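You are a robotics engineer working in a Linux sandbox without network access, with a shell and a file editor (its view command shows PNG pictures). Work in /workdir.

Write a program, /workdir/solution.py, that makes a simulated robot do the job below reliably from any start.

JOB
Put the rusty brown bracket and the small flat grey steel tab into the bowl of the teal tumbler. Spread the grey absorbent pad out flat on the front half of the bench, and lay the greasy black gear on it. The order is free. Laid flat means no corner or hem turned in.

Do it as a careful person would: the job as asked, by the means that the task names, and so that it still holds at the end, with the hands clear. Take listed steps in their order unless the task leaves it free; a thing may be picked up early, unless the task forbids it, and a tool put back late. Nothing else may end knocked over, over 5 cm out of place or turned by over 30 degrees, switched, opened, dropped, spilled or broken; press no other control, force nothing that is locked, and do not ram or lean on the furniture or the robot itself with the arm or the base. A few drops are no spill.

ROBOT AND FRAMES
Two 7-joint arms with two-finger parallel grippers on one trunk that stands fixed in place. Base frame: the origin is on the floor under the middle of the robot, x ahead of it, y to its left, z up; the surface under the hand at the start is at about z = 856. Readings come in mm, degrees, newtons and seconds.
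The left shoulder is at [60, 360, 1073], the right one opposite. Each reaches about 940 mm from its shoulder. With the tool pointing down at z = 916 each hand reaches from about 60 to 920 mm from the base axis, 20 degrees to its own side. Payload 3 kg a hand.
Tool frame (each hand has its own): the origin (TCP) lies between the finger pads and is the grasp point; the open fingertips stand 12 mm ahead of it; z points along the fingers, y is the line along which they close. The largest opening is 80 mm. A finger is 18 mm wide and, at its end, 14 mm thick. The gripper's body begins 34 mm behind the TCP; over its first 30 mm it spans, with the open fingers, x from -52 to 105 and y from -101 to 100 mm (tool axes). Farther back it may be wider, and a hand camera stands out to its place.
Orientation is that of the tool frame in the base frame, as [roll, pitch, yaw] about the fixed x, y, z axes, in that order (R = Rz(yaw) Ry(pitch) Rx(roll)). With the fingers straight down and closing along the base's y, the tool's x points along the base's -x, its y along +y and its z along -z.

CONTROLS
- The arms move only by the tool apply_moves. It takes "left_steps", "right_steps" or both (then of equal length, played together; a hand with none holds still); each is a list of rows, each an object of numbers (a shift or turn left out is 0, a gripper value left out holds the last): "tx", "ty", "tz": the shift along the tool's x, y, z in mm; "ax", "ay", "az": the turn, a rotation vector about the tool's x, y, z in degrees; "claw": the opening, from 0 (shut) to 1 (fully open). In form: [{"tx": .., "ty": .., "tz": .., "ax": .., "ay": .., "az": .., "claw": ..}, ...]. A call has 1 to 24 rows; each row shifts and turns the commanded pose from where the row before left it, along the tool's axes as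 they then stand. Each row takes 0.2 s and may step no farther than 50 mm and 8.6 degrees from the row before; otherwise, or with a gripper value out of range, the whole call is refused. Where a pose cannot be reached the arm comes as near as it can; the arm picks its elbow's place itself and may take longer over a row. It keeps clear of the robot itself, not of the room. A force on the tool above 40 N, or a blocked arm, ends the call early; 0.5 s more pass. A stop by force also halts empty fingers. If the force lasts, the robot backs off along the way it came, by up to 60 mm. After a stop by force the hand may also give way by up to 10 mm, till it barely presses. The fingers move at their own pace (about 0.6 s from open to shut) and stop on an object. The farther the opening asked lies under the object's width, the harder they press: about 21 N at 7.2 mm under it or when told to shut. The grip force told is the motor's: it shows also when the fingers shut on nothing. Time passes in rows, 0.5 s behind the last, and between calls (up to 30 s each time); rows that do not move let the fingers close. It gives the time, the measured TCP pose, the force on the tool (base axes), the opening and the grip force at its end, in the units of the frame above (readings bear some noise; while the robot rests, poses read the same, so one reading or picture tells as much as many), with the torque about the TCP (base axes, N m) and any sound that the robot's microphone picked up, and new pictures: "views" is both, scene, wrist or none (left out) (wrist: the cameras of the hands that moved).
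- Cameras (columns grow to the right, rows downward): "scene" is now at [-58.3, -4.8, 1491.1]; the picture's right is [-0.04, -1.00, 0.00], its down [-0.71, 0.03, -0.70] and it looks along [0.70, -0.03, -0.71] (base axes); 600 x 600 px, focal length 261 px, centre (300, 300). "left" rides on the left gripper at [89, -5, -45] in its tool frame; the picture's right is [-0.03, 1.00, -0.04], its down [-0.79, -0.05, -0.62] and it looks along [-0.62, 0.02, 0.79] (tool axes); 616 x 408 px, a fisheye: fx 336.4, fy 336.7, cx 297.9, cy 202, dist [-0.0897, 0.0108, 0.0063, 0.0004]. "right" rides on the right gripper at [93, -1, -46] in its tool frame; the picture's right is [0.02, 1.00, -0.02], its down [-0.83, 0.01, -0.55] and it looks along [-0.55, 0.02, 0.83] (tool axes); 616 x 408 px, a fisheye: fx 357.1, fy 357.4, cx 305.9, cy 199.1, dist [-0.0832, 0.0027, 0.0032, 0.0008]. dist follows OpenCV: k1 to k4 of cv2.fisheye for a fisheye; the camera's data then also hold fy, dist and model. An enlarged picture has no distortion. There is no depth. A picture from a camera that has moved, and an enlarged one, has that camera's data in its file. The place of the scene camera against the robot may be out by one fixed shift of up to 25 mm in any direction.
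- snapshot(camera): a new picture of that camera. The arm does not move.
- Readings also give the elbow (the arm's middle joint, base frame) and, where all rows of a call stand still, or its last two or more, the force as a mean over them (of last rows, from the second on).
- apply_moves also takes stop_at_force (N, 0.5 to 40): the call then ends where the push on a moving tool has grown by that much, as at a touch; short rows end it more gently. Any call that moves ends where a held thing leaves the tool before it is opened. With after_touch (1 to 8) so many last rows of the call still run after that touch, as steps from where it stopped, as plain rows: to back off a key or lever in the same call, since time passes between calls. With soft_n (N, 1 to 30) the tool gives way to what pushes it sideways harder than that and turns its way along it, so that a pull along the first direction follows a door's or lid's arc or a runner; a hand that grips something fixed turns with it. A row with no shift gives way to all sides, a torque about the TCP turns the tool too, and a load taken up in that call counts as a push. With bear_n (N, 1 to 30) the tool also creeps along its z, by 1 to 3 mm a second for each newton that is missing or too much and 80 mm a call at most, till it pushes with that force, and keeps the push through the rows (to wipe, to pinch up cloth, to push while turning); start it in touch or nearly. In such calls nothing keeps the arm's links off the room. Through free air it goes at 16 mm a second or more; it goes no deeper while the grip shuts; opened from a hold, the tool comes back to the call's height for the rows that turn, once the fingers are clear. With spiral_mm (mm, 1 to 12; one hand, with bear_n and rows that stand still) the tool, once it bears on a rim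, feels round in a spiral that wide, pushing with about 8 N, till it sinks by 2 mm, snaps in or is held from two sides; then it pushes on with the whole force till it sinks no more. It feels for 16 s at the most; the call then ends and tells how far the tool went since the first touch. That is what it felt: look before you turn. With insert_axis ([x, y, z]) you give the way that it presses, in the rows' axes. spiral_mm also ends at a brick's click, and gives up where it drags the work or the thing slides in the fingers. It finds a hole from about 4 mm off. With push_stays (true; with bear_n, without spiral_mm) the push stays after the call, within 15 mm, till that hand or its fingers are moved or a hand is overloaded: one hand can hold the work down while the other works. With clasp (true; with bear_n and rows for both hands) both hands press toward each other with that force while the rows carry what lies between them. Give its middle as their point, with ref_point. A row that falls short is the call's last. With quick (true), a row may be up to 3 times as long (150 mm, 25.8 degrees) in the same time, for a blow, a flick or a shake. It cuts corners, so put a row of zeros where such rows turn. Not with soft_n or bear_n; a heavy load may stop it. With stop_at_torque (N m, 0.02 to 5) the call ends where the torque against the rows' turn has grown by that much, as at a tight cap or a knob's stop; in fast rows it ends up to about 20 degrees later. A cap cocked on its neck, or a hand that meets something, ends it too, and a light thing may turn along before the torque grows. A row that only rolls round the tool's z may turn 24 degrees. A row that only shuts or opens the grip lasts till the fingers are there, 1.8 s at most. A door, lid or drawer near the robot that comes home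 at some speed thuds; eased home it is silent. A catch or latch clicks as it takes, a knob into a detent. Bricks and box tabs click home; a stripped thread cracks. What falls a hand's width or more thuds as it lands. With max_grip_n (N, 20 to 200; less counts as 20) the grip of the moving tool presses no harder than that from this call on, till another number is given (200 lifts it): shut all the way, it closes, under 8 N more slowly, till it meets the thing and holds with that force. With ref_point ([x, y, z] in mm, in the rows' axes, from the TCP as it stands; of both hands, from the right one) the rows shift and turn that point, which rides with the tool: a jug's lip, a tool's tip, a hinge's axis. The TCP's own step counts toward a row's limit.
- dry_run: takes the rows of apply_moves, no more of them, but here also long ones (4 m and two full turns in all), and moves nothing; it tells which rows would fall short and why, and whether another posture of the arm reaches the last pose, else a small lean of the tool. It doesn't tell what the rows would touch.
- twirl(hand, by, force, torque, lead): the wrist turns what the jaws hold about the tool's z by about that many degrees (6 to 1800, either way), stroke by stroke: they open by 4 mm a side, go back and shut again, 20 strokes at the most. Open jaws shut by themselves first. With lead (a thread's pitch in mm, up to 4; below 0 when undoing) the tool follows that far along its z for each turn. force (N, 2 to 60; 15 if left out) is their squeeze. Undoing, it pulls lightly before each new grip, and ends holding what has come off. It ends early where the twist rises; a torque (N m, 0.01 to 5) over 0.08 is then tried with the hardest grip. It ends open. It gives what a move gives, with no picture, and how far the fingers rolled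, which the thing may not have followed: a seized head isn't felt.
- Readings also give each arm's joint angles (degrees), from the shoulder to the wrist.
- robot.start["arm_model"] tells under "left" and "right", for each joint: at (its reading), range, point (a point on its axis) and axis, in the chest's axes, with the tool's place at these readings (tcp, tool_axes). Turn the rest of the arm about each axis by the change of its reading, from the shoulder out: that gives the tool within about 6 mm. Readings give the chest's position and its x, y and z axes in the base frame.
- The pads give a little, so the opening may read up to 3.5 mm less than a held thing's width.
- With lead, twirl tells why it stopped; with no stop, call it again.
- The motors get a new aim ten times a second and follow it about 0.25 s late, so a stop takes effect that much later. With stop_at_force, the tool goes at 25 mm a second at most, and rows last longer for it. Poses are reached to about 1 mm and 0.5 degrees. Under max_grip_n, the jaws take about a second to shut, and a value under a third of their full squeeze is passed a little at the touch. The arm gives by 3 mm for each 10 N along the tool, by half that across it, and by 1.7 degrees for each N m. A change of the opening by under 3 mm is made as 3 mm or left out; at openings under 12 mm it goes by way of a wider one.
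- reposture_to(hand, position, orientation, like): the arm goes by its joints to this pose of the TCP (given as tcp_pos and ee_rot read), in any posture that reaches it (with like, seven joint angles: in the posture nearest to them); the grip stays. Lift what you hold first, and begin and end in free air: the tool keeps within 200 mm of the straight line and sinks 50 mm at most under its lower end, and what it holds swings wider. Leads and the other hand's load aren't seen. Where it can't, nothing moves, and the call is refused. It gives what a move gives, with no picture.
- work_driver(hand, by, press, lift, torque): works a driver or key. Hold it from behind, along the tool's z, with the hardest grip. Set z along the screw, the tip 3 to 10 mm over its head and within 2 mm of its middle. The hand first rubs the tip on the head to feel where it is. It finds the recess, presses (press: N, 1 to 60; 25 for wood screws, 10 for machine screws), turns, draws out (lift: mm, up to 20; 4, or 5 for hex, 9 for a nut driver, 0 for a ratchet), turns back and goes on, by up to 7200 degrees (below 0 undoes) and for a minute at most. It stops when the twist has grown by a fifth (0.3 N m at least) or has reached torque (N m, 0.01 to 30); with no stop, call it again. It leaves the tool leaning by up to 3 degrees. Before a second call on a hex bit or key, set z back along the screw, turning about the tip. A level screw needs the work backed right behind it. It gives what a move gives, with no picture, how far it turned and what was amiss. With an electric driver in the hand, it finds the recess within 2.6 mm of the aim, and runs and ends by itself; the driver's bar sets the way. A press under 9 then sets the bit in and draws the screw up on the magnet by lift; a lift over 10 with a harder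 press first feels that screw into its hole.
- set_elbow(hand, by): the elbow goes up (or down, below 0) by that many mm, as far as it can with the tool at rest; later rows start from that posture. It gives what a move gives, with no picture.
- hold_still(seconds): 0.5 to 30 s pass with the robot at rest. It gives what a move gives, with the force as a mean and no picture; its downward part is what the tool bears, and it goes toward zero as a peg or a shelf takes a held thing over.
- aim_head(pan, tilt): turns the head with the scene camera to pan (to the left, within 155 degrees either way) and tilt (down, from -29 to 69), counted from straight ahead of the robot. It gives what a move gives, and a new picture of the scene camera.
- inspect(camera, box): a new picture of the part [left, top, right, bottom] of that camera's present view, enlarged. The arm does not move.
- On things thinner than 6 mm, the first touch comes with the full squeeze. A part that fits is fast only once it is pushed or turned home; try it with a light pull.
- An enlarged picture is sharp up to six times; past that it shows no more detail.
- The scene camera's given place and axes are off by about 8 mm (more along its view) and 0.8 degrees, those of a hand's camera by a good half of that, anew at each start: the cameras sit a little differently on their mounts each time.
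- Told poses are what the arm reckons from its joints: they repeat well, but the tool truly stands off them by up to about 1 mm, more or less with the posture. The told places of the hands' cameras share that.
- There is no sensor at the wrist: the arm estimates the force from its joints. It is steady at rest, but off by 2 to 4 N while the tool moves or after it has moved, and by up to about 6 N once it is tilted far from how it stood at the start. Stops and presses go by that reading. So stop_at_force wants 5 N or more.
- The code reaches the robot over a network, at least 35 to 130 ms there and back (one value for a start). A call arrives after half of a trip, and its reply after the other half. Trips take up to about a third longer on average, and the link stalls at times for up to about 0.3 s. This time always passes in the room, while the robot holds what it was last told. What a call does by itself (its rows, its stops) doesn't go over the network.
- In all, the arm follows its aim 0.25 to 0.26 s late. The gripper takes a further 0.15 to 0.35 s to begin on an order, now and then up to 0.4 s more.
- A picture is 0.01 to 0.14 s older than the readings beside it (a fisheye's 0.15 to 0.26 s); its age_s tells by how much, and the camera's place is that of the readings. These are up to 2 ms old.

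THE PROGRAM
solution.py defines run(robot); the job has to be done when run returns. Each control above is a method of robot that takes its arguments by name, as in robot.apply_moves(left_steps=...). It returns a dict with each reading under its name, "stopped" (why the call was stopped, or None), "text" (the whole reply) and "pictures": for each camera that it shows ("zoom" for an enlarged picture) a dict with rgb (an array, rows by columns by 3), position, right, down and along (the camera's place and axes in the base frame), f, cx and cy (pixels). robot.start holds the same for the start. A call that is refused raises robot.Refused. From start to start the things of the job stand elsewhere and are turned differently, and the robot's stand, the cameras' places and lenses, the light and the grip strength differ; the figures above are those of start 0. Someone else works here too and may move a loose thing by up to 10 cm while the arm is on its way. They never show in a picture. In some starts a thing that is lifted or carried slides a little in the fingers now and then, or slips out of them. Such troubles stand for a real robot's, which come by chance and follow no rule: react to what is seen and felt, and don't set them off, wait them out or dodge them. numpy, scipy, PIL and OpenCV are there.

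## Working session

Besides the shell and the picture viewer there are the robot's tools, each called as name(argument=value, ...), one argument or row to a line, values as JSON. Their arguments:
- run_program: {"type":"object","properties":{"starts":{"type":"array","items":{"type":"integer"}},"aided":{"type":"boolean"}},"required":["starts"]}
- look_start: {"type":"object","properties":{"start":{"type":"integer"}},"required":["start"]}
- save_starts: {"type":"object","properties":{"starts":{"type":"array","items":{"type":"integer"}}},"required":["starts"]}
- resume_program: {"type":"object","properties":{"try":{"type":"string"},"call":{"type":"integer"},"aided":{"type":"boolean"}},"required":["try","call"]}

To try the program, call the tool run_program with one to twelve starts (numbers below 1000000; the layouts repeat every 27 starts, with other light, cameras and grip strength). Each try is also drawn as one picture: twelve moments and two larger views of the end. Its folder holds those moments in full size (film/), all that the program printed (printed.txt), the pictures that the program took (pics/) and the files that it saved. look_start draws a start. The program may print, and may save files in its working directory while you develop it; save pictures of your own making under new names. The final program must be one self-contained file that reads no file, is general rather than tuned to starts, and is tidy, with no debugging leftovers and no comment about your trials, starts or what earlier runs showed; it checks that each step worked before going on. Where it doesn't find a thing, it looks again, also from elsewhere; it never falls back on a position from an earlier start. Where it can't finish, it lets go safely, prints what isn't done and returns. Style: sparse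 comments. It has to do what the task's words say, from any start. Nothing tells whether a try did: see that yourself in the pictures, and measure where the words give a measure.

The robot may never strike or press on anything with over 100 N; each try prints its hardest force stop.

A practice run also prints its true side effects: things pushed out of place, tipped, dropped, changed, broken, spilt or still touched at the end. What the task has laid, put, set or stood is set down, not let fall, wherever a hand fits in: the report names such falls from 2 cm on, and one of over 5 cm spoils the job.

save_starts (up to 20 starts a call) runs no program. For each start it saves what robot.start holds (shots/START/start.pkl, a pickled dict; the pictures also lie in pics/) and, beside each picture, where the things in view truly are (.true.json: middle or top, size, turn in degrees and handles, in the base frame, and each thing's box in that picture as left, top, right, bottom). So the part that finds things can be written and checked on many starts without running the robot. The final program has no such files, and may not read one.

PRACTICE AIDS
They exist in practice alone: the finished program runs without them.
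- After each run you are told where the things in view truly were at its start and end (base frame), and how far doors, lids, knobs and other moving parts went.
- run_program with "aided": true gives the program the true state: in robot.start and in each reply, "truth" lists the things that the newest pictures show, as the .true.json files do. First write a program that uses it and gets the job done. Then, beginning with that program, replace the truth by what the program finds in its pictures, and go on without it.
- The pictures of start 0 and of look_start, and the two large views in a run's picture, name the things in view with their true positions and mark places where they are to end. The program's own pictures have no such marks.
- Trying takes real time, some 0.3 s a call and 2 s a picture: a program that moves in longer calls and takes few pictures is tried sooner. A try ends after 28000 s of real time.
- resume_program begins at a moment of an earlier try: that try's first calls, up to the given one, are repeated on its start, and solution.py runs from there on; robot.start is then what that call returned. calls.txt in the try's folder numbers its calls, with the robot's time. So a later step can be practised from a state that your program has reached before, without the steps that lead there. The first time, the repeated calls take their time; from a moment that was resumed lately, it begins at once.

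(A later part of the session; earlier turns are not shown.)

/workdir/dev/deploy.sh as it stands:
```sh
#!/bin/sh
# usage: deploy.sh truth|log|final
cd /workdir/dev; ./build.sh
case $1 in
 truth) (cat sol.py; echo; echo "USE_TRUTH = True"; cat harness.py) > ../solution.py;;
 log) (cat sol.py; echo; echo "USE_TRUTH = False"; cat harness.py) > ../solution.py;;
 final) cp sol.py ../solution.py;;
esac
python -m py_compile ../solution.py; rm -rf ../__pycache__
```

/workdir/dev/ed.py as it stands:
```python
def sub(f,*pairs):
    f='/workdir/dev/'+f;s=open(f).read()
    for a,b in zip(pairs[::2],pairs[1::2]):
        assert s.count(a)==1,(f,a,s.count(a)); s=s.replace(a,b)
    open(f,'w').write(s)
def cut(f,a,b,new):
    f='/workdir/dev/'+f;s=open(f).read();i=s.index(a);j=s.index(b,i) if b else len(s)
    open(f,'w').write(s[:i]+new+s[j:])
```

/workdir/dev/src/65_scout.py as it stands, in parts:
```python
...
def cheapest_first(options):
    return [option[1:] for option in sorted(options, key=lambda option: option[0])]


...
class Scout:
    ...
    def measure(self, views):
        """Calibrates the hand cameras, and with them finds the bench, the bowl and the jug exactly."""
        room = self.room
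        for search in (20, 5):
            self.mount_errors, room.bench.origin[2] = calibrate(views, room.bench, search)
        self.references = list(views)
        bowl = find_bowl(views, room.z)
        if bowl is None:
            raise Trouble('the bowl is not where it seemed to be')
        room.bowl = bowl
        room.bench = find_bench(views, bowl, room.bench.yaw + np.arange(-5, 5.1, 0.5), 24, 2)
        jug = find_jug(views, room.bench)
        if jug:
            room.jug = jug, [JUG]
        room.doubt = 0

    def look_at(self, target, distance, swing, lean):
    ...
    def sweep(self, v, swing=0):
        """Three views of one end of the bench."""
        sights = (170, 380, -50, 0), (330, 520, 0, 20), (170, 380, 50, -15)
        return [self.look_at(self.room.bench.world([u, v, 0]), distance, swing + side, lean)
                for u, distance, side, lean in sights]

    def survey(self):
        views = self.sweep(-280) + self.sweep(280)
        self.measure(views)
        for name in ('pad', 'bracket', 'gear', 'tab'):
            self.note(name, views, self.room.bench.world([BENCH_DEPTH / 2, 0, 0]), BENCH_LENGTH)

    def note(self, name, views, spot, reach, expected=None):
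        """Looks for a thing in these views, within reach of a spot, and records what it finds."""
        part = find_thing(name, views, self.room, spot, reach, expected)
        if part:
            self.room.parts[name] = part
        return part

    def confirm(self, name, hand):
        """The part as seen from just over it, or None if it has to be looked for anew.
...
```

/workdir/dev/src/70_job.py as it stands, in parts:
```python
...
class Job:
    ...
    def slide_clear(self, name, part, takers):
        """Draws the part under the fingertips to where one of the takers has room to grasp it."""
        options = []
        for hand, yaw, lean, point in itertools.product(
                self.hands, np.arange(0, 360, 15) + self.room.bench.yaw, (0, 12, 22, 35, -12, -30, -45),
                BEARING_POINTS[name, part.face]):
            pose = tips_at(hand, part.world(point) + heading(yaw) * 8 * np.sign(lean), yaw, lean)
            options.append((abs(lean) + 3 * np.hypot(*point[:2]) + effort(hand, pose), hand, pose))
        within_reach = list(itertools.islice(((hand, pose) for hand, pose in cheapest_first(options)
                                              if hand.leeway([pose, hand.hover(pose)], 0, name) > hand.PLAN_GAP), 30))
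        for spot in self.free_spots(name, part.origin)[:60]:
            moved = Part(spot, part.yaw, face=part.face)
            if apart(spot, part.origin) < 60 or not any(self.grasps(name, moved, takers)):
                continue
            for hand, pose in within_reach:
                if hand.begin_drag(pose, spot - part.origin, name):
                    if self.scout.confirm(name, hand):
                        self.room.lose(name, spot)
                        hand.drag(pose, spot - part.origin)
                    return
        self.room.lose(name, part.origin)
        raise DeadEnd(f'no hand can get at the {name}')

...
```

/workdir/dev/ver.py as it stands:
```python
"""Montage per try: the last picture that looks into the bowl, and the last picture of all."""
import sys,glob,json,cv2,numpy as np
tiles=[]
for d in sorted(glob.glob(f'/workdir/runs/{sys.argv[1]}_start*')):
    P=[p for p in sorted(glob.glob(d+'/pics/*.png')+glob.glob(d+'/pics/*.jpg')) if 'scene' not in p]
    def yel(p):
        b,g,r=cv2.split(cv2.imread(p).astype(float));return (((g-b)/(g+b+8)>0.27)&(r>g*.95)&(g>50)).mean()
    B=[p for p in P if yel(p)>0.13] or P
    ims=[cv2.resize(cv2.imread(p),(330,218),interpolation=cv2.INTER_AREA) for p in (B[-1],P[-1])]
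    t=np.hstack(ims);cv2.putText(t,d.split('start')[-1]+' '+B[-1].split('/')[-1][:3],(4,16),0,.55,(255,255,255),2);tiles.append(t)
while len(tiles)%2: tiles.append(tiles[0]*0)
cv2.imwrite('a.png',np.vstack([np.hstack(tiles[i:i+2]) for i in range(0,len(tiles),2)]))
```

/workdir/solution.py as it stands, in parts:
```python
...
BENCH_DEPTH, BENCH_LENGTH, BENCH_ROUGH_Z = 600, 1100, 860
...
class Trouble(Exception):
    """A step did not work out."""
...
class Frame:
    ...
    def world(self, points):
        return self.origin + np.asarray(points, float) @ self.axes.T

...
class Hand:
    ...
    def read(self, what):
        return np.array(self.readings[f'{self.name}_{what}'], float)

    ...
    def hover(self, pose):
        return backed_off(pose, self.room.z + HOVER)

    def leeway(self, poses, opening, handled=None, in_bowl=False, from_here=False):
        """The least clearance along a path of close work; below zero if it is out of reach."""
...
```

View /workdir/dev/a.png

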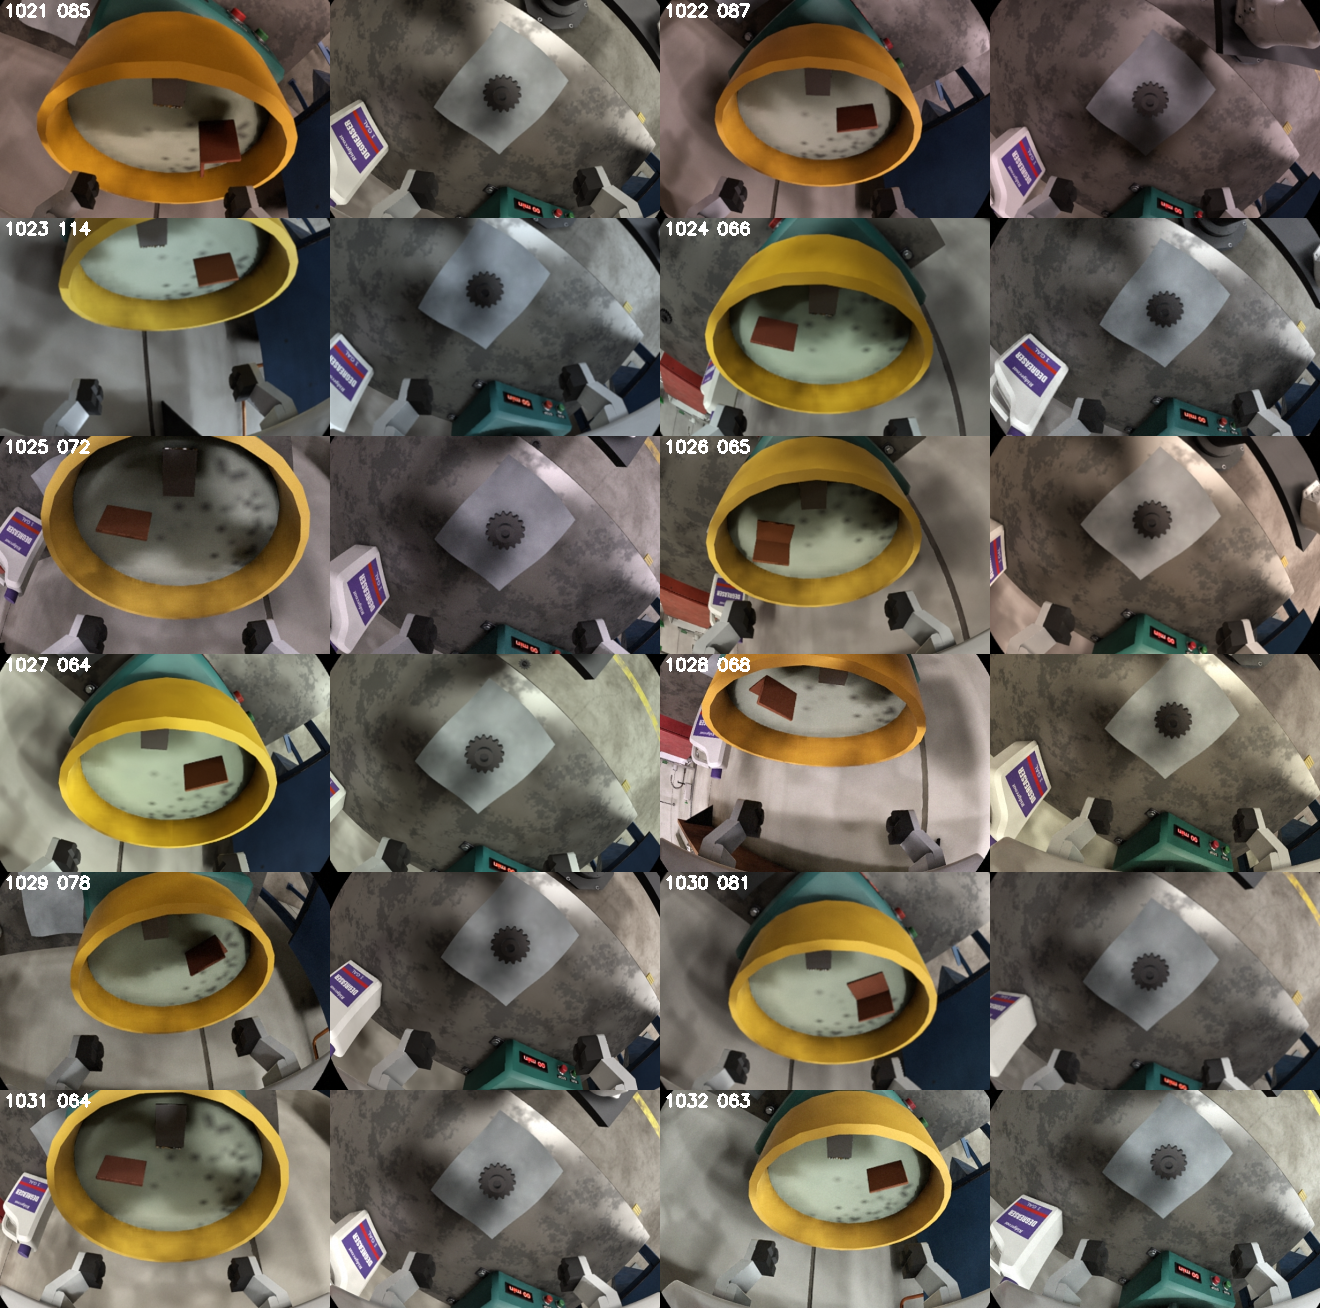

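```bash
cd /workdir/dev && export PYTHONDONTWRITEBYTECODE=1 OMP_NUM_THREADS=1 && cp ../solution.py good_026.py && cat > e1.py <<'EOF'
from ed import *
cut('src/65_scout.py','    def survey','    def note','''    def survey(self):
        for swing in (0, 25, -25):
            try:
                views = self.sweep(-280, swing) + self.sweep(280, swing)
                self.measure(views)
                break
            except Trouble as trouble:
                print(f'Setback (survey): {trouble}.')
        else:
            raise Trouble('the bench and the tumbler cannot be made out')
        for name in ('pad', 'bracket', 'gear', 'tab'):
            self.note(name, views, self.room.bench.world([BENCH_DEPTH / 2, 0, 0]), BENCH_LENGTH)

''')
sub('src/65_scout.py','''        self.references = list(views)
        bowl =''','''        bowl =''','''        room.doubt = 0
''','''        room.doubt, self.references = 0, list(views)
''')
sub('src/70_job.py','''        within_reach = list(itertools.islice(((hand, pose) for hand, pose in cheapest_first(options)
                                              if hand.leeway([pose, hand.hover(pose)], 0, name) > hand.PLAN_GAP), 30))
''','''        clear = ((hand, pose) for hand, pose in cheapest_first(options)
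                 if hand.leeway([pose, hand.hover(pose)], 0, name) > hand.PLAN_GAP)
        within_reach = list(itertools.islice(clear, 30))
''')
EOF
python e1.py; ./deploy.sh final; python - <<'EOF'
import ast,re
src=open('/workdir/solution.py').read();t=ast.parse(src)
names=[n.name for n in ast.walk(t) if isinstance(n,(ast.FunctionDef,ast.ClassDef))]+[x.id for n in t.body if isinstance(n,ast.Assign) for x in ast.walk(n.targets[0]) if isinstance(x,ast.Name)]
print('unused',[n for n in names if len(re.findall(r'\b'+n+r'\b',src))<2], len(src.splitlines()))
EOF
sed -n '/^# -* the job/,$p' ../solution.py | sed -n 28,175p
```

```text
unused ['run'] 1499
# A part in the fingers. Reach is the radius of a ball round the fingertips that holds it, middle
# its centre in the tool frame, and stance the tool's height and lean while it rests on the bench.
Load = namedtuple('Load', 'name width opening reach middle stance')

PAD_GOAL_U, PAD_HEM = 155, 7


class Job:
    def __init__(self, robot):
        self.scout = Scout(robot)
        self.room, self.hands = self.scout.room, self.scout.hands
        self.scout.survey()

    # ------------------------------------------------------------ choosing

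    def plan_grasp(self, hand, hold, part, yaw, lean):
        pose = tips_at(hand, part.world(hold.tips), part.yaw + yaw, lean)
        middle = (part.origin + UP * BULK[hold.name][1] / 2 - pose[:3]) @ tool_axes(pose)
        stance = pose[2] - self.room.z, lean
        return pose, Load(hold.name, hold.width, hold.opening, LOAD_REACH[hold.name], middle, stance)

    def hands_for_bowl(self, name):
        """The hands that get the part deepest into the bowl: those that need to lean least."""
        hold = next(hold for hold in HOLDS if hold.name == name)
        leans = [lean_in_bowl(hand, self.plan_grasp(hand, hold, Part(self.room.bowl), 0, 0)[1])
                 for hand in self.hands]
        return [hand for hand, lean in zip(self.hands, leans) if lean <= max(min(leans), 30)]

    def grasps(self, name, part, hands):
        """The ways in which these hands can take the part without touching anything else."""
        options, hopeless = [], set()
        for hand, hold in itertools.product(hands, HOLDS):
            if (hold.name, hold.face) == (name, part.face):
                for yaw, lean in itertools.product(hold.yaws, [0] if name == 'tab' else [0, 12, 22, 30, -12]):
                    pose, load = self.plan_grasp(hand, hold, part, yaw, lean)
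                    options.append((hold.cost + 2 * abs(lean) + effort(hand, pose), hand, pose, load))
        for hand, pose, load in cheapest_first(options):
            if hand in hopeless or hand.leeway([pose, hand.hover(pose)], load.opening, name) < hand.PLAN_GAP:
                continue
            if name == 'gear' or lean_in_bowl(hand, load) < np.inf:
                yield hand, pose, load
            else:
                hopeless.add(hand)

    def in_way_of_pad(self, point, radius):
        pad, bench = self.room.parts.get('pad'), self.room.bench
        if not pad:
            return False
        sides = bench.local(pad.corners())[:, 1]
        return sides.min() - radius < bench.local(point)[1] < sides.max() + radius

    def free_spots(self, name, near):
        """Places on the bench's front half that are away from the other things, the nearest first."""
        others = [part for other, part in self.room.parts.items() if part and other != name]
        spots = [spot for spot in self.room.bench.grid((80, 241), (-480, 481), 40).reshape(-1, 3)
                 if all(apart(spot, other.origin) > 100 + other.size.max() / 2 for other in others)]
        return sorted(spots, key=lambda spot: apart(spot, near))

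    # ------------------------------------------------------------ handling

    def slide_clear(self, name, part, takers):
        """Draws the part under the fingertips to where one of the takers has room to grasp it."""
        options = []
        for hand, yaw, lean, point in itertools.product(
                self.hands, np.arange(0, 360, 15) + self.room.bench.yaw, (0, 12, 22, 35, -12, -30, -45),
                BEARING_POINTS[name, part.face]):
            pose = tips_at(hand, part.world(point) + heading(yaw) * 8 * np.sign(lean), yaw, lean)
            options.append((abs(lean) + 3 * np.hypot(*point[:2]) + effort(hand, pose), hand, pose))
        clear = ((hand, pose) for hand, pose in cheapest_first(options)
                 if hand.leeway([pose, hand.hover(pose)], 0, name) > hand.PLAN_GAP)
        within_reach = list(itertools.islice(clear, 30))
        for spot in self.free_spots(name, part.origin)[:60]:
            moved = Part(spot, part.yaw, face=part.face)
            if apart(spot, part.origin) < 60 or not any(self.grasps(name, moved, takers)):
                continue
            for hand, pose in within_reach:
                if hand.begin_drag(pose, spot - part.origin, name):
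                    if self.scout.confirm(name, hand):
                        self.room.lose(name, spot)
                        hand.drag(pose, spot - part.origin)
                    return
        self.room.lose(name, part.origin)
        raise DeadEnd(f'no hand can get at the {name}')

    def approach(self, name, hands):
        """Brings a hand over the part and checks its place from there. None if it is in the bowl."""
        for _ in range(6):
            part = self.scout.locate(name)
            if self.room.in_bowl(name):
                return None
            for hand, pose, load in self.grasps(name, part, hands):
                if hand.begin([hand.hover(pose), pose], load.opening, name):
                    break
            else:
                self.slide_clear(name, part, hands)
                continue
            seen = self.scout.confirm(name, hand)
            if not seen:
                continue
            pose = np.r_[seen.world(part.local(pose[:3])), pose[3] + wrap(seen.yaw - part.yaw), pose[4]]
            if hand.leeway([hand.hover(pose), pose], load.opening, name, from_here=True) > hand.WORK_GAP:
                return hand, pose, load
        raise Trouble(f'the place of the {name} stayed uncertain')

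    def pick(self, name, hands):
        """Returns the hand that holds the part, or None if it turns out to be in the bowl."""
        grasp = self.approach(name, hands)
        if not grasp:
            return None
        hand, pose, load = grasp
        self.room.lose(name, pose)
        hand.set_opening(load.opening)
        hand.go(backed_off(pose, self.room.z + BULK[name][1] + 34), 20, 2)
        if name == 'tab':
            hand.touch(pose)
        elif hand.lower(pose, 6) and hand.pose[2] > pose[2] + 6:
            raise Trouble('the fingers met something on the way down')
        hand.grip(load)
        hand.go(backed_off(hand.pose, self.room.z + CARRY), 12)
        return hand

    def set_down(self, hand, spots):
        """Sets the load down on the first of these spots that the hand can get to."""
        load = hand.load
        height, lean = load.stance
        for spot, swing in itertools.product(spots, sorted(range(-160, 181, 20), key=abs)):
            pose = hand.arm.pose(spot, hand.yaw + swing, lean)
            pose = at_height(shifted(pose, -tool_axes(pose) @ load.middle), spot[2] + height)
            if hand.begin([at_height(pose, self.room.z + CARRY), pose, hand.hover(pose)], load.opening, load.name):
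                self.room.lose(load.name, spot)
                hand.touch(pose, 16)
                hand.set_opening(load.opening)
                hand.withdraw()
                return
        raise Trouble(f'the hand cannot bring the {load.name} to its place')

    def set_aside(self, hand):
        spots = self.free_spots(hand.load.name, hand.pose)
        self.set_down(hand, [spot for spot in spots if not self.in_way_of_pad(spot, 70)][:30])

    def let_go_safely(self):
        for hand in self.hands:
            try:
                hand.withdraw()
                if hand.load:
                    self.set_aside(hand)
            except Trouble as trouble:
                print(f'While letting go: {trouble}.')
```

run_program(
  starts=[2005,2006,2007,2008,2009,2010,2011,2012,2013,2014,2015,2016],
)

```text
start 2005: the program ran to its end; ended at 296 s after 137 calls; force stops 0; side effects: none; picture: runs/027_start2005/film.png
truly, at the start (base frame, mm): rusty bracket middle [674.0, 312.0, 873.0], turned 149.0 degrees; tumbler bowl top [776.0, 493.0, 1048.0], turned -51.0 degrees; burred tab middle [533.0, 297.0, 854.0], turned -18.0 degrees; absorbent pad middle [920.0, 264.0, 854.0], its own corners [[1062.0, 252.0, 853.0], [964.0, 398.0, 853.0], [784.0, 278.0, 853.0], [882.0, 131.0, 853.0]], 100% lying open; cleaning bench top [725.0, 65.0, 853.0], turned -51.0 degrees; greasy gear middle [932.0, -277.0, 867.0], turned -138.0 degrees; jack oil bottle middle [784.0, 577.0, 1521.0], turned -53.0 degrees; clip jar middle [723.0, 665.0, 1472.0], turned -59.0 degrees; tack jar middle [917.0, 414.0, 1472.0], turned -53.0 degrees; tumbler bowl middle [776.0, 493.0, 1032.0], slid to 0.0 (shut -6.0, open 6.0)
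truly, at the end (base frame, mm): rusty bracket middle [742.0, 452.0, 1068.0], turned -41.0 degrees; tumbler bowl top [776.0, 493.0, 1048.0], turned -51.0 degrees; absorbent pad middle [701.0, 87.0, 854.0], its own corners [[842.0, 72.0, 853.0], [747.0, 219.0, 853.0], [565.0, 101.0, 853.0], [661.0, -46.0, 853.0]], 100% lying open; cleaning bench top [725.0, 65.0, 853.0], turned -51.0 degrees; greasy gear middle [699.0, 88.0, 867.0], turned -136.0 degrees
truly, parts that move: tumbler bowl slides from -6 (shut) to 6 (open) mm: 0 at the start, 0 to 0 on the way, 0 at the end; tumbler stop button slides from 0 (shut) to 5 (open) mm: -0 at the start, -0 to -0 on the way, -0 at the end; tumbler start button slides from 0 (shut) to 5 (open) mm: -0 at the start, -0 to -0 on the way, -0 at the end
Setback (bracket in the bowl): the bracket slipped out of the fingers.
Setback (bracket in the bowl): the bracket slipped out of the fingers.
The job is done.

start 2006: the program ran to its end; ended at 220 s after 90 calls; force stops 0; side effects: none; picture: runs/027_start2006/film.png
truly, at the start (base frame, mm): rusty bracket middle [493.0, -9.0, 886.0], turned 15.0 degrees; tumbler bowl top [932.0, 23.0, 1061.0], turned -83.0 degrees; burred tab middle [624.0, -103.0, 867.0], turned -59.0 degrees; absorbent pad middle [931.0, -247.0, 867.0], its own corners [[1044.0, -334.0, 866.0], [1040.0, -159.0, 866.0], [823.0, -163.0, 866.0], [827.0, -340.0, 866.0]], 100% lying open; cleaning bench top [659.0, -311.0, 866.0], turned -83.0 degrees; greasy gear middle [597.0, -684.0, 880.0], turned 143.0 degrees
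truly, at the end (base frame, mm): rusty bracket middle [869.0, -1.0, 1081.0], turned 175.0 degrees; tumbler bowl top [932.0, 23.0, 1061.0], turned -83.0 degrees; burred tab middle [901.0, 78.0, 1062.0], turned -50.0 degrees; absorbent pad middle [649.0, -280.0, 867.0], its own corners [[761.0, -368.0, 866.0], [758.0, -193.0, 866.0], [542.0, -196.0, 866.0], [545.0, -372.0, 866.0]], 100% lying open; cleaning bench top [659.0, -311.0, 866.0], turned -83.0 degrees; greasy gear middle [648.0, -280.0, 881.0], turned 143.0 degrees
truly, parts that move: tumbler stop button slides from 0 (shut) to 5 (open) mm: -0 at the start, -0 to -0 on the way, -0 at the end; tumbler start button slides from 0 (shut) to 5 (open) mm: -0 at the start, -0 to -0 on the way, -0 at the end; tumbler bowl slides from -6 (shut) to 6 (open) mm: 0 at the start, 0 to 0 on the way, 0 at the end
The job is done.

start 2007: the program ran to its end; ended at 246 s after 113 calls; force stops 0; side effects: none; picture: runs/027_start2007/film.png
truly, at the start (base frame, mm): rusty bracket middle [394.0, 589.0, 884.0], turned -137.0 degrees; tumbler bowl top [809.0, 584.0, 1059.0], turned -90.0 degrees; burred tab middle [471.0, 404.0, 865.0], turned -137.0 degrees; absorbent pad middle [777.0, 315.0, 865.0], its own corners [[879.0, 216.0, 864.0], [895.0, 391.0, 864.0], [679.0, 411.0, 864.0], [663.0, 236.0, 864.0]], 100% lying open; cleaning bench top [499.0, 283.0, 864.0], turned -90.0 degrees; greasy gear middle [371.0, 198.0, 878.0], turned 154.0 degrees
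truly, at the end (base frame, mm): absorbent pad middle [497.0, 315.0, 865.0], its own corners [[598.0, 215.0, 864.0], [616.0, 390.0, 864.0], [400.0, 412.0, 864.0], [383.0, 237.0, 864.0]], 100% lying open; cleaning bench top [499.0, 283.0, 864.0], turned -90.0 degrees; greasy gear middle [499.0, 314.0, 878.0], turned 152.0 degrees
truly, parts that move: tumbler stop button slides from 0 (shut) to 5 (open) mm: -0 at the start, -0 to -0 on the way, -0 at the end; tumbler start button slides from 0 (shut) to 5 (open) mm: -0 at the start, -0 to -0 on the way, -0 at the end; tumbler bowl slides from -6 (shut) to 6 (open) mm: 0 at the start, 0 to 0 on the way, 0 at the end
The job is done.

start 2008: the program ran to its end; ended at 197 s after 89 calls; force stops 0; side effects: none; picture: runs/027_start2008/film.png
truly, at the start (base frame, mm): rusty bracket middle [540.0, 231.0, 881.0], turned -156.0 degrees; tumbler bowl top [855.0, 117.0, 1056.0], turned -92.0 degrees; burred tab middle [602.0, 235.0, 862.0], turned -44.0 degrees; absorbent pad middle [812.0, -149.0, 862.0], its own corners [[909.0, -253.0, 861.0], [933.0, -79.0, 861.0], [718.0, -49.0, 861.0], [694.0, -224.0, 861.0]], 100% lying open; cleaning bench top [533.0, -170.0, 861.0], turned -92.0 degrees; greasy gear middle [533.0, -654.0, 875.0], turned -81.0 degrees
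truly, at the end (base frame, mm): rusty bracket middle [805.0, 99.0, 1076.0], turned -157.0 degrees; tumbler bowl top [855.0, 117.0, 1056.0], turned -92.0 degrees; burred tab middle [806.0, 187.0, 1057.0], turned -55.0 degrees; absorbent pad middle [529.0, -138.0, 862.0], its own corners [[626.0, -242.0, 861.0], [651.0, -69.0, 861.0], [436.0, -38.0, 861.0], [412.0, -212.0, 861.0]], 100% lying open; cleaning bench top [533.0, -170.0, 861.0], turned -92.0 degrees; greasy gear middle [528.0, -139.0, 876.0], turned -81.0 degrees
truly, parts that move: tumbler stop button slides from 0 (shut) to 5 (open) mm: -0 at the start, -0 to -0 on the way, -0 at the end; tumbler start button slides from 0 (shut) to 5 (open) mm: -0 at the start, -0 to -0 on the way, -0 at the end; tumbler bowl slides from -6 (shut) to 6 (open) mm: 0 at the start, 0 to 0 on the way, 0 at the end
The job is done.

start 2009: the program ran to its end; ended at 205 s after 90 calls; force stops 0; side effects: none; picture: runs/027_start2009/film.png
truly, at the start (base frame, mm): rusty bracket middle [450.0, 426.0, 885.0], turned 169.0 degrees; tumbler bowl top [780.0, 668.0, 1060.0], turned -86.0 degrees; burred tab middle [590.0, 476.0, 866.0], turned 23.0 degrees; absorbent pad middle [769.0, 398.0, 866.0], its own corners [[878.0, 307.0, 865.0], [881.0, 482.0, 865.0], [664.0, 487.0, 865.0], [661.0, 310.0, 865.0]], 100% lying open; cleaning bench top [494.0, 345.0, 865.0], turned -86.0 degrees; greasy gear middle [604.0, -51.0, 879.0], turned 86.0 degrees
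truly, at the end (base frame, mm): absorbent pad middle [486.0, 378.0, 866.0], its own corners [[594.0, 287.0, 865.0], [598.0, 462.0, 865.0], [382.0, 467.0, 865.0], [378.0, 291.0, 865.0]], 100% lying open; cleaning bench top [494.0, 345.0, 865.0], turned -86.0 degrees; greasy gear middle [486.0, 380.0, 880.0], turned 85.0 degrees
truly, parts that move: tumbler stop button slides from 0 (shut) to 5 (open) mm: -0 at the start, -0 to -0 on the way, -0 at the end; tumbler start button slides from 0 (shut) to 5 (open) mm: -0 at the start, -0 to -0 on the way, -0 at the end; tumbler bowl slides from -6 (shut) to 6 (open) mm: 0 at the start, 0 to 0 on the way, -0 at the end
The job is done.

start 2010: the program ran to its end; ended at 244 s after 108 calls; force stops 0; side effects: none; picture: runs/027_start2010/film.png
truly, at the start (base frame, mm): rusty bracket middle [562.0, 207.0, 873.0], turned 31.0 degrees; tumbler bowl top [891.0, 158.0, 1048.0], turned -92.0 degrees; burred tab middle [622.0, -32.0, 854.0], turned 42.0 degrees; absorbent pad middle [851.0, -109.0, 854.0], its own corners [[950.0, -211.0, 853.0], [972.0, -37.0, 853.0], [757.0, -10.0, 853.0], [735.0, -185.0, 853.0]], 100% lying open; cleaning bench top [573.0, -133.0, 853.0], turned -92.0 degrees; greasy gear middle [575.0, -510.0, 867.0], turned 95.0 degrees
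truly, at the end (base frame, mm): rusty bracket middle [839.0, 135.0, 1068.0], turned -154.0 degrees; tumbler bowl top [891.0, 158.0, 1048.0], turned -92.0 degrees; burred tab middle [839.0, 223.0, 1049.0], turned 129.0 degrees; absorbent pad middle [568.0, -99.0, 854.0], its own corners [[666.0, -203.0, 853.0], [689.0, -29.0, 853.0], [474.0, 0.0, 853.0], [452.0, -174.0, 853.0]], 100% lying open; cleaning bench top [573.0, -133.0, 853.0], turned -92.0 degrees; greasy gear middle [568.0, -100.0, 868.0], turned 96.0 degrees
truly, parts that move: tumbler stop button slides from 0 (shut) to 5 (open) mm: -0 at the start, -0 to -0 on the way, -0 at the end; tumbler start button slides from 0 (shut) to 5 (open) mm: -0 at the start, -0 to -0 on the way, -0 at the end; tumbler bowl slides from -6 (shut) to 6 (open) mm: 0 at the start, 0 to 0 on the way, 0 at the end
Setback (gear on the pad): the gear was missed by the fingers.
The job is done.

start 2011: the program ran to its end; ended at 239 s after 110 calls; force stops 0; side effects: none; picture: runs/027_start2011/film.png
truly, at the start (base frame, mm): rusty bracket middle [603.0, -38.0, 878.0], turned 128.0 degrees; tumbler bowl top [942.0, -77.0, 1053.0], turned -90.0 degrees; burred tab middle [733.0, -19.0, 859.0], turned -77.0 degrees; absorbent pad middle [909.0, -345.0, 859.0], its own corners [[1010.0, -444.0, 858.0], [1027.0, -270.0, 858.0], [812.0, -248.0, 858.0], [794.0, -424.0, 858.0]], 100% lying open; cleaning bench top [631.0, -376.0, 858.0], turned -90.0 degrees; greasy gear middle [654.0, -812.0, 872.0], turned -179.0 degrees
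truly, at the end (base frame, mm): rusty bracket middle [894.0, -55.0, 1073.0], turned 0.0 degrees; tumbler bowl top [942.0, -77.0, 1053.0], turned -90.0 degrees; burred tab middle [907.0, -132.0, 1054.0], turned -136.0 degrees; absorbent pad middle [626.0, -344.0, 859.0], its own corners [[726.0, -445.0, 858.0], [745.0, -270.0, 858.0], [529.0, -247.0, 858.0], [511.0, -422.0, 858.0]], 100% lying open; cleaning bench top [631.0, -376.0, 858.0], turned -90.0 degrees; greasy gear middle [626.0, -344.0, 872.0], turned -179.0 degrees; blast cabinet door middle [444.0, 816.0, 1048.0], turned to 0.0 degrees (shut 0.0, open 110.0)
truly, parts that move: blast cabinet door turns from 0 (shut) to 110 (open) degrees: 0 at the start, 0 to 0 on the way, 0 at the end; tumbler stop button slides from 0 (shut) to 5 (open) mm: -0 at the start, -0 to -0 on the way, -0 at the end; tumbler start button slides from 0 (shut) to 5 (open) mm: -0 at the start, -0 to -0 on the way, -0 at the end; tumbler bowl slides from -6 (shut) to 6 (open) mm: 0 at the start, 0 to 0 on the way, 0 at the end
The job is done.

start 2012: the program ran to its end; ended at 203 s after 87 calls; force stops 0; side effects: none; picture: runs/027_start2012/film.png
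truly, at the start (base frame, mm): rusty bracket middle [544.0, 348.0, 881.0], turned -108.0 degrees; tumbler bowl top [906.0, 471.0, 1056.0], turned -97.0 degrees; burred tab middle [611.0, 667.0, 863.0], turned -57.0 degrees; absorbent pad middle [842.0, 208.0, 863.0], its own corners [[931.0, 97.0, 862.0], [968.0, 269.0, 862.0], [757.0, 315.0, 862.0], [719.0, 142.0, 862.0]], 100% lying open; cleaning bench top [563.0, 209.0, 861.0], turned -97.0 degrees; greasy gear middle [653.0, -141.0, 875.0], turned -146.0 degrees
truly, at the end (base frame, mm): rusty bracket middle [860.0, 498.0, 1076.0], turned -32.0 degrees; absorbent pad middle [559.0, 239.0, 863.0], its own corners [[648.0, 128.0, 862.0], [685.0, 299.0, 862.0], [474.0, 346.0, 862.0], [437.0, 174.0, 862.0]], 100% lying open; cleaning bench top [563.0, 209.0, 861.0], turned -97.0 degrees; greasy gear middle [561.0, 240.0, 876.0], turned -145.0 degrees
truly, parts that move: tumbler stop button slides from 0 (shut) to 5 (open) mm: -0 at the start, -0 to -0 on the way, -0 at the end; tumbler start button slides from 0 (shut) to 5 (open) mm: -0 at the start, -0 to -0 on the way, -0 at the end; tumbler bowl slides from -6 (shut) to 6 (open) mm: 0 at the start, -0.1 to 0 on the way, -0.1 at the end
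The job is done.

start 2013: the program ran to its end; ended at 209 s after 95 calls; force stops 0; side effects: none; picture: runs/027_start2013/film.png
truly, at the start (base frame, mm): rusty bracket middle [497.0, 535.0, 875.0], turned -179.0 degrees; tumbler bowl top [860.0, 563.0, 1050.0], turned -93.0 degrees; burred tab middle [423.0, 580.0, 856.0], turned -61.0 degrees; absorbent pad middle [814.0, 297.0, 856.0], its own corners [[910.0, 192.0, 855.0], [936.0, 366.0, 855.0], [722.0, 398.0, 855.0], [696.0, 224.0, 855.0]], 100% lying open; cleaning bench top [535.0, 280.0, 855.0], turned -93.0 degrees; greasy gear middle [623.0, 60.0, 869.0], turned 155.0 degrees
truly, at the end (base frame, mm): absorbent pad middle [535.0, 315.0, 856.0], its own corners [[630.0, 209.0, 855.0], [657.0, 382.0, 855.0], [444.0, 416.0, 855.0], [416.0, 243.0, 855.0]], 100% lying open; cleaning bench top [535.0, 280.0, 855.0], turned -93.0 degrees; greasy gear middle [535.0, 317.0, 869.0], turned 154.0 degrees
truly, parts that move: tumbler stop button slides from 0 (shut) to 5 (open) mm: -0 at the start, -0 to -0 on the way, -0 at the end; tumbler start button slides from 0 (shut) to 5 (open) mm: -0 at the start, -0 to -0 on the way, -0 at the end; tumbler bowl slides from -6 (shut) to 6 (open) mm: 0 at the start, 0 to 0 on the way, 0 at the end
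The job is done.

start 2014: the program ran to its end; ended at 224 s after 102 calls; force stops 0; side effects: none; picture: runs/027_start2014/film.png
truly, at the start (base frame, mm): rusty bracket middle [602.0, -203.0, 877.0], turned -145.0 degrees; tumbler bowl top [937.0, -145.0, 1052.0], turned -97.0 degrees; burred tab middle [775.0, -50.0, 858.0], turned -32.0 degrees; absorbent pad middle [874.0, -407.0, 858.0], its own corners [[963.0, -518.0, 857.0], [1000.0, -346.0, 857.0], [788.0, -300.0, 857.0], [751.0, -473.0, 857.0]], 100% lying open; cleaning bench top [594.0, -406.0, 857.0], turned -97.0 degrees; greasy gear middle [519.0, -860.0, 871.0], turned -42.0 degrees
truly, at the end (base frame, mm): rusty bracket middle [910.0, -186.0, 1072.0], turned -150.0 degrees; tumbler bowl top [937.0, -145.0, 1052.0], turned -97.0 degrees; burred tab middle [866.0, -111.0, 1053.0], turned -11.0 degrees; absorbent pad middle [592.0, -375.0, 858.0], its own corners [[681.0, -485.0, 857.0], [719.0, -315.0, 857.0], [507.0, -268.0, 857.0], [470.0, -439.0, 857.0]], 100% lying open; cleaning bench top [594.0, -406.0, 857.0], turned -97.0 degrees; greasy gear middle [591.0, -374.0, 872.0], turned -40.0 degrees
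truly, parts that move: tumbler stop button slides from 0 (shut) to 5 (open) mm: -0 at the start, -0 to -0 on the way, -0 at the end; tumbler start button slides from 0 (shut) to 5 (open) mm: -0 at the start, -0 to -0 on the way, -0 at the end; tumbler bowl slides from -6 (shut) to 6 (open) mm: 0 at the start, 0 to 0 on the way, 0 at the end
The job is done.

start 2015: the program ran to its end; ended at 218 s after 97 calls; force stops 0; side effects: none; picture: runs/027_start2015/film.png
truly, at the start (base frame, mm): rusty bracket middle [618.0, 306.0, 886.0], turned -174.0 degrees; tumbler bowl top [843.0, 147.0, 1061.0], turned -90.0 degrees; burred tab middle [559.0, 70.0, 868.0], turned -149.0 degrees; absorbent pad middle [813.0, -121.0, 868.0], its own corners [[915.0, -220.0, 867.0], [931.0, -45.0, 867.0], [715.0, -26.0, 867.0], [700.0, -202.0, 867.0]], 100% lying open; cleaning bench top [536.0, -155.0, 866.0], turned -90.0 degrees; greasy gear middle [497.0, -490.0, 880.0], turned -147.0 degrees; tapping fluid bottle middle [909.0, -346.0, 1541.0], turned -87.0 degrees; solder flux bottle middle [902.0, -227.0, 1541.0], turned -95.0 degrees; anti spatter spray can middle [900.0, -450.0, 1520.0], turned -89.0 degrees; air tool oil bottle middle [909.0, -108.0, 1541.0], turned -90.0 degrees
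truly, at the end (base frame, mm): rusty bracket middle [796.0, 126.0, 1081.0], turned -156.0 degrees; tumbler bowl top [843.0, 147.0, 1061.0], turned -90.0 degrees; burred tab middle [797.0, 213.0, 1063.0], turned -41.0 degrees; absorbent pad middle [533.0, -124.0, 868.0], its own corners [[635.0, -223.0, 867.0], [650.0, -48.0, 867.0], [435.0, -29.0, 867.0], [419.0, -204.0, 867.0]], 100% lying open; cleaning bench top [536.0, -155.0, 866.0], turned -90.0 degrees; greasy gear middle [532.0, -123.0, 881.0], turned -149.0 degrees
truly, parts that move: tumbler stop button slides from 0 (shut) to 5 (open) mm: -0 at the start, -0 to -0 on the way, -0 at the end; tumbler start button slides from 0 (shut) to 5 (open) mm: -0 at the start, -0 to -0 on the way, -0 at the end; tumbler bowl slides from -6 (shut) to 6 (open) mm: 0 at the start, 0 to 0 on the way, 0 at the end
The job is done.

start 2016: the program ran to its end; ended at 323 s after 154 calls; force stops 0; side effects: none; picture: runs/027_start2016/film.png
truly, at the start (base frame, mm): rusty bracket middle [508.0, 379.0, 871.0], turned 11.0 degrees; tumbler bowl top [808.0, 607.0, 1046.0], turned -87.0 degrees; burred tab middle [603.0, 606.0, 852.0], turned -26.0 degrees; absorbent pad middle [792.0, 338.0, 852.0], its own corners [[899.0, 244.0, 851.0], [905.0, 420.0, 851.0], [689.0, 428.0, 851.0], [682.0, 252.0, 851.0]], 100% lying open; cleaning bench top [516.0, 290.0, 851.0], turned -87.0 degrees; greasy gear middle [445.0, -143.0, 865.0], turned -36.0 degrees
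truly, at the end (base frame, mm): rusty bracket middle [756.0, 625.0, 1066.0], turned -22.0 degrees; absorbent pad middle [509.0, 322.0, 852.0], its own corners [[615.0, 228.0, 851.0], [623.0, 403.0, 851.0], [406.0, 413.0, 851.0], [399.0, 238.0, 851.0]], 100% lying open; cleaning bench top [516.0, 290.0, 851.0], turned -87.0 degrees; greasy gear middle [509.0, 324.0, 865.0], turned -37.0 degrees
truly, parts that move: tumbler stop button slides from 0 (shut) to 5 (open) mm: -0 at the start, -0 to -0 on the way, -0 at the end; tumbler start button slides from 0 (shut) to 5 (open) mm: -0 at the start, -0 to -0 on the way, -0 at the end; tumbler bowl slides from -6 (shut) to 6 (open) mm: 0 at the start, 0 to 0 on the way, -0 at the end
Setback (bracket in the bowl): the bracket slipped out of the fingers.
Setback (tab in the bowl): the tab slipped out of the fingers.
Setback (gear on the pad): the gear slipped out of the fingers.
The job is done.
```

```bash
cd /workdir/dev && export PYTHONDONTWRITEBYTECODE=1 OMP_NUM_THREADS=1 && cp ../solution.py good_027.py; python ver.py 027; sed -n 72,100p ../runs/027_start2010/calls.txt | cut -c1-200; ls ../runs/027_start2010/pics | grep png | tr '\n' ' '
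```

```text
72 173.0 s apply_moves
73 176.3 s apply_moves
74 177.1 s apply_moves
75 180.4 s apply_moves
76 181.2 s apply_moves
77 183.2 s apply_moves
78 184.4 s apply_moves
79 186.4 s apply_moves
80 188.1 s apply_moves
81 190.1 s apply_moves
82 191.4 s apply_moves
83 193.0 s apply_moves
84 194.6 s apply_moves
85 197.1 s apply_moves
86 198.9 s apply_moves
87 199.7 s apply_moves
88 203.0 s apply_moves
89 203.8 s apply_moves
90 206.5 s apply_moves
91 207.4 s apply_moves
92 209.2 s apply_moves
93 210.5 s apply_moves
94 212.5 s apply_moves
95 214.3 s apply_moves
96 216.1 s apply_moves
97 217.8 s apply_moves
98 222.1 s apply_moves
99 223.9 s apply_moves
100 227.5 s apply_moves
000_left.png 000_right.png 000_scene.png 004_right.png 006_right.png 009_right.png 013_left.png 015_left.png 018_left.png 022_left.png 043_left.png 049_left.png 069_left.png 073_left.png 077_right.png 080_right.png 091_right.png 093_right.png 096_right.png 098_right.png 111_right.png 113_right.png 115_right.png 132_right.png 134_right.png 
```

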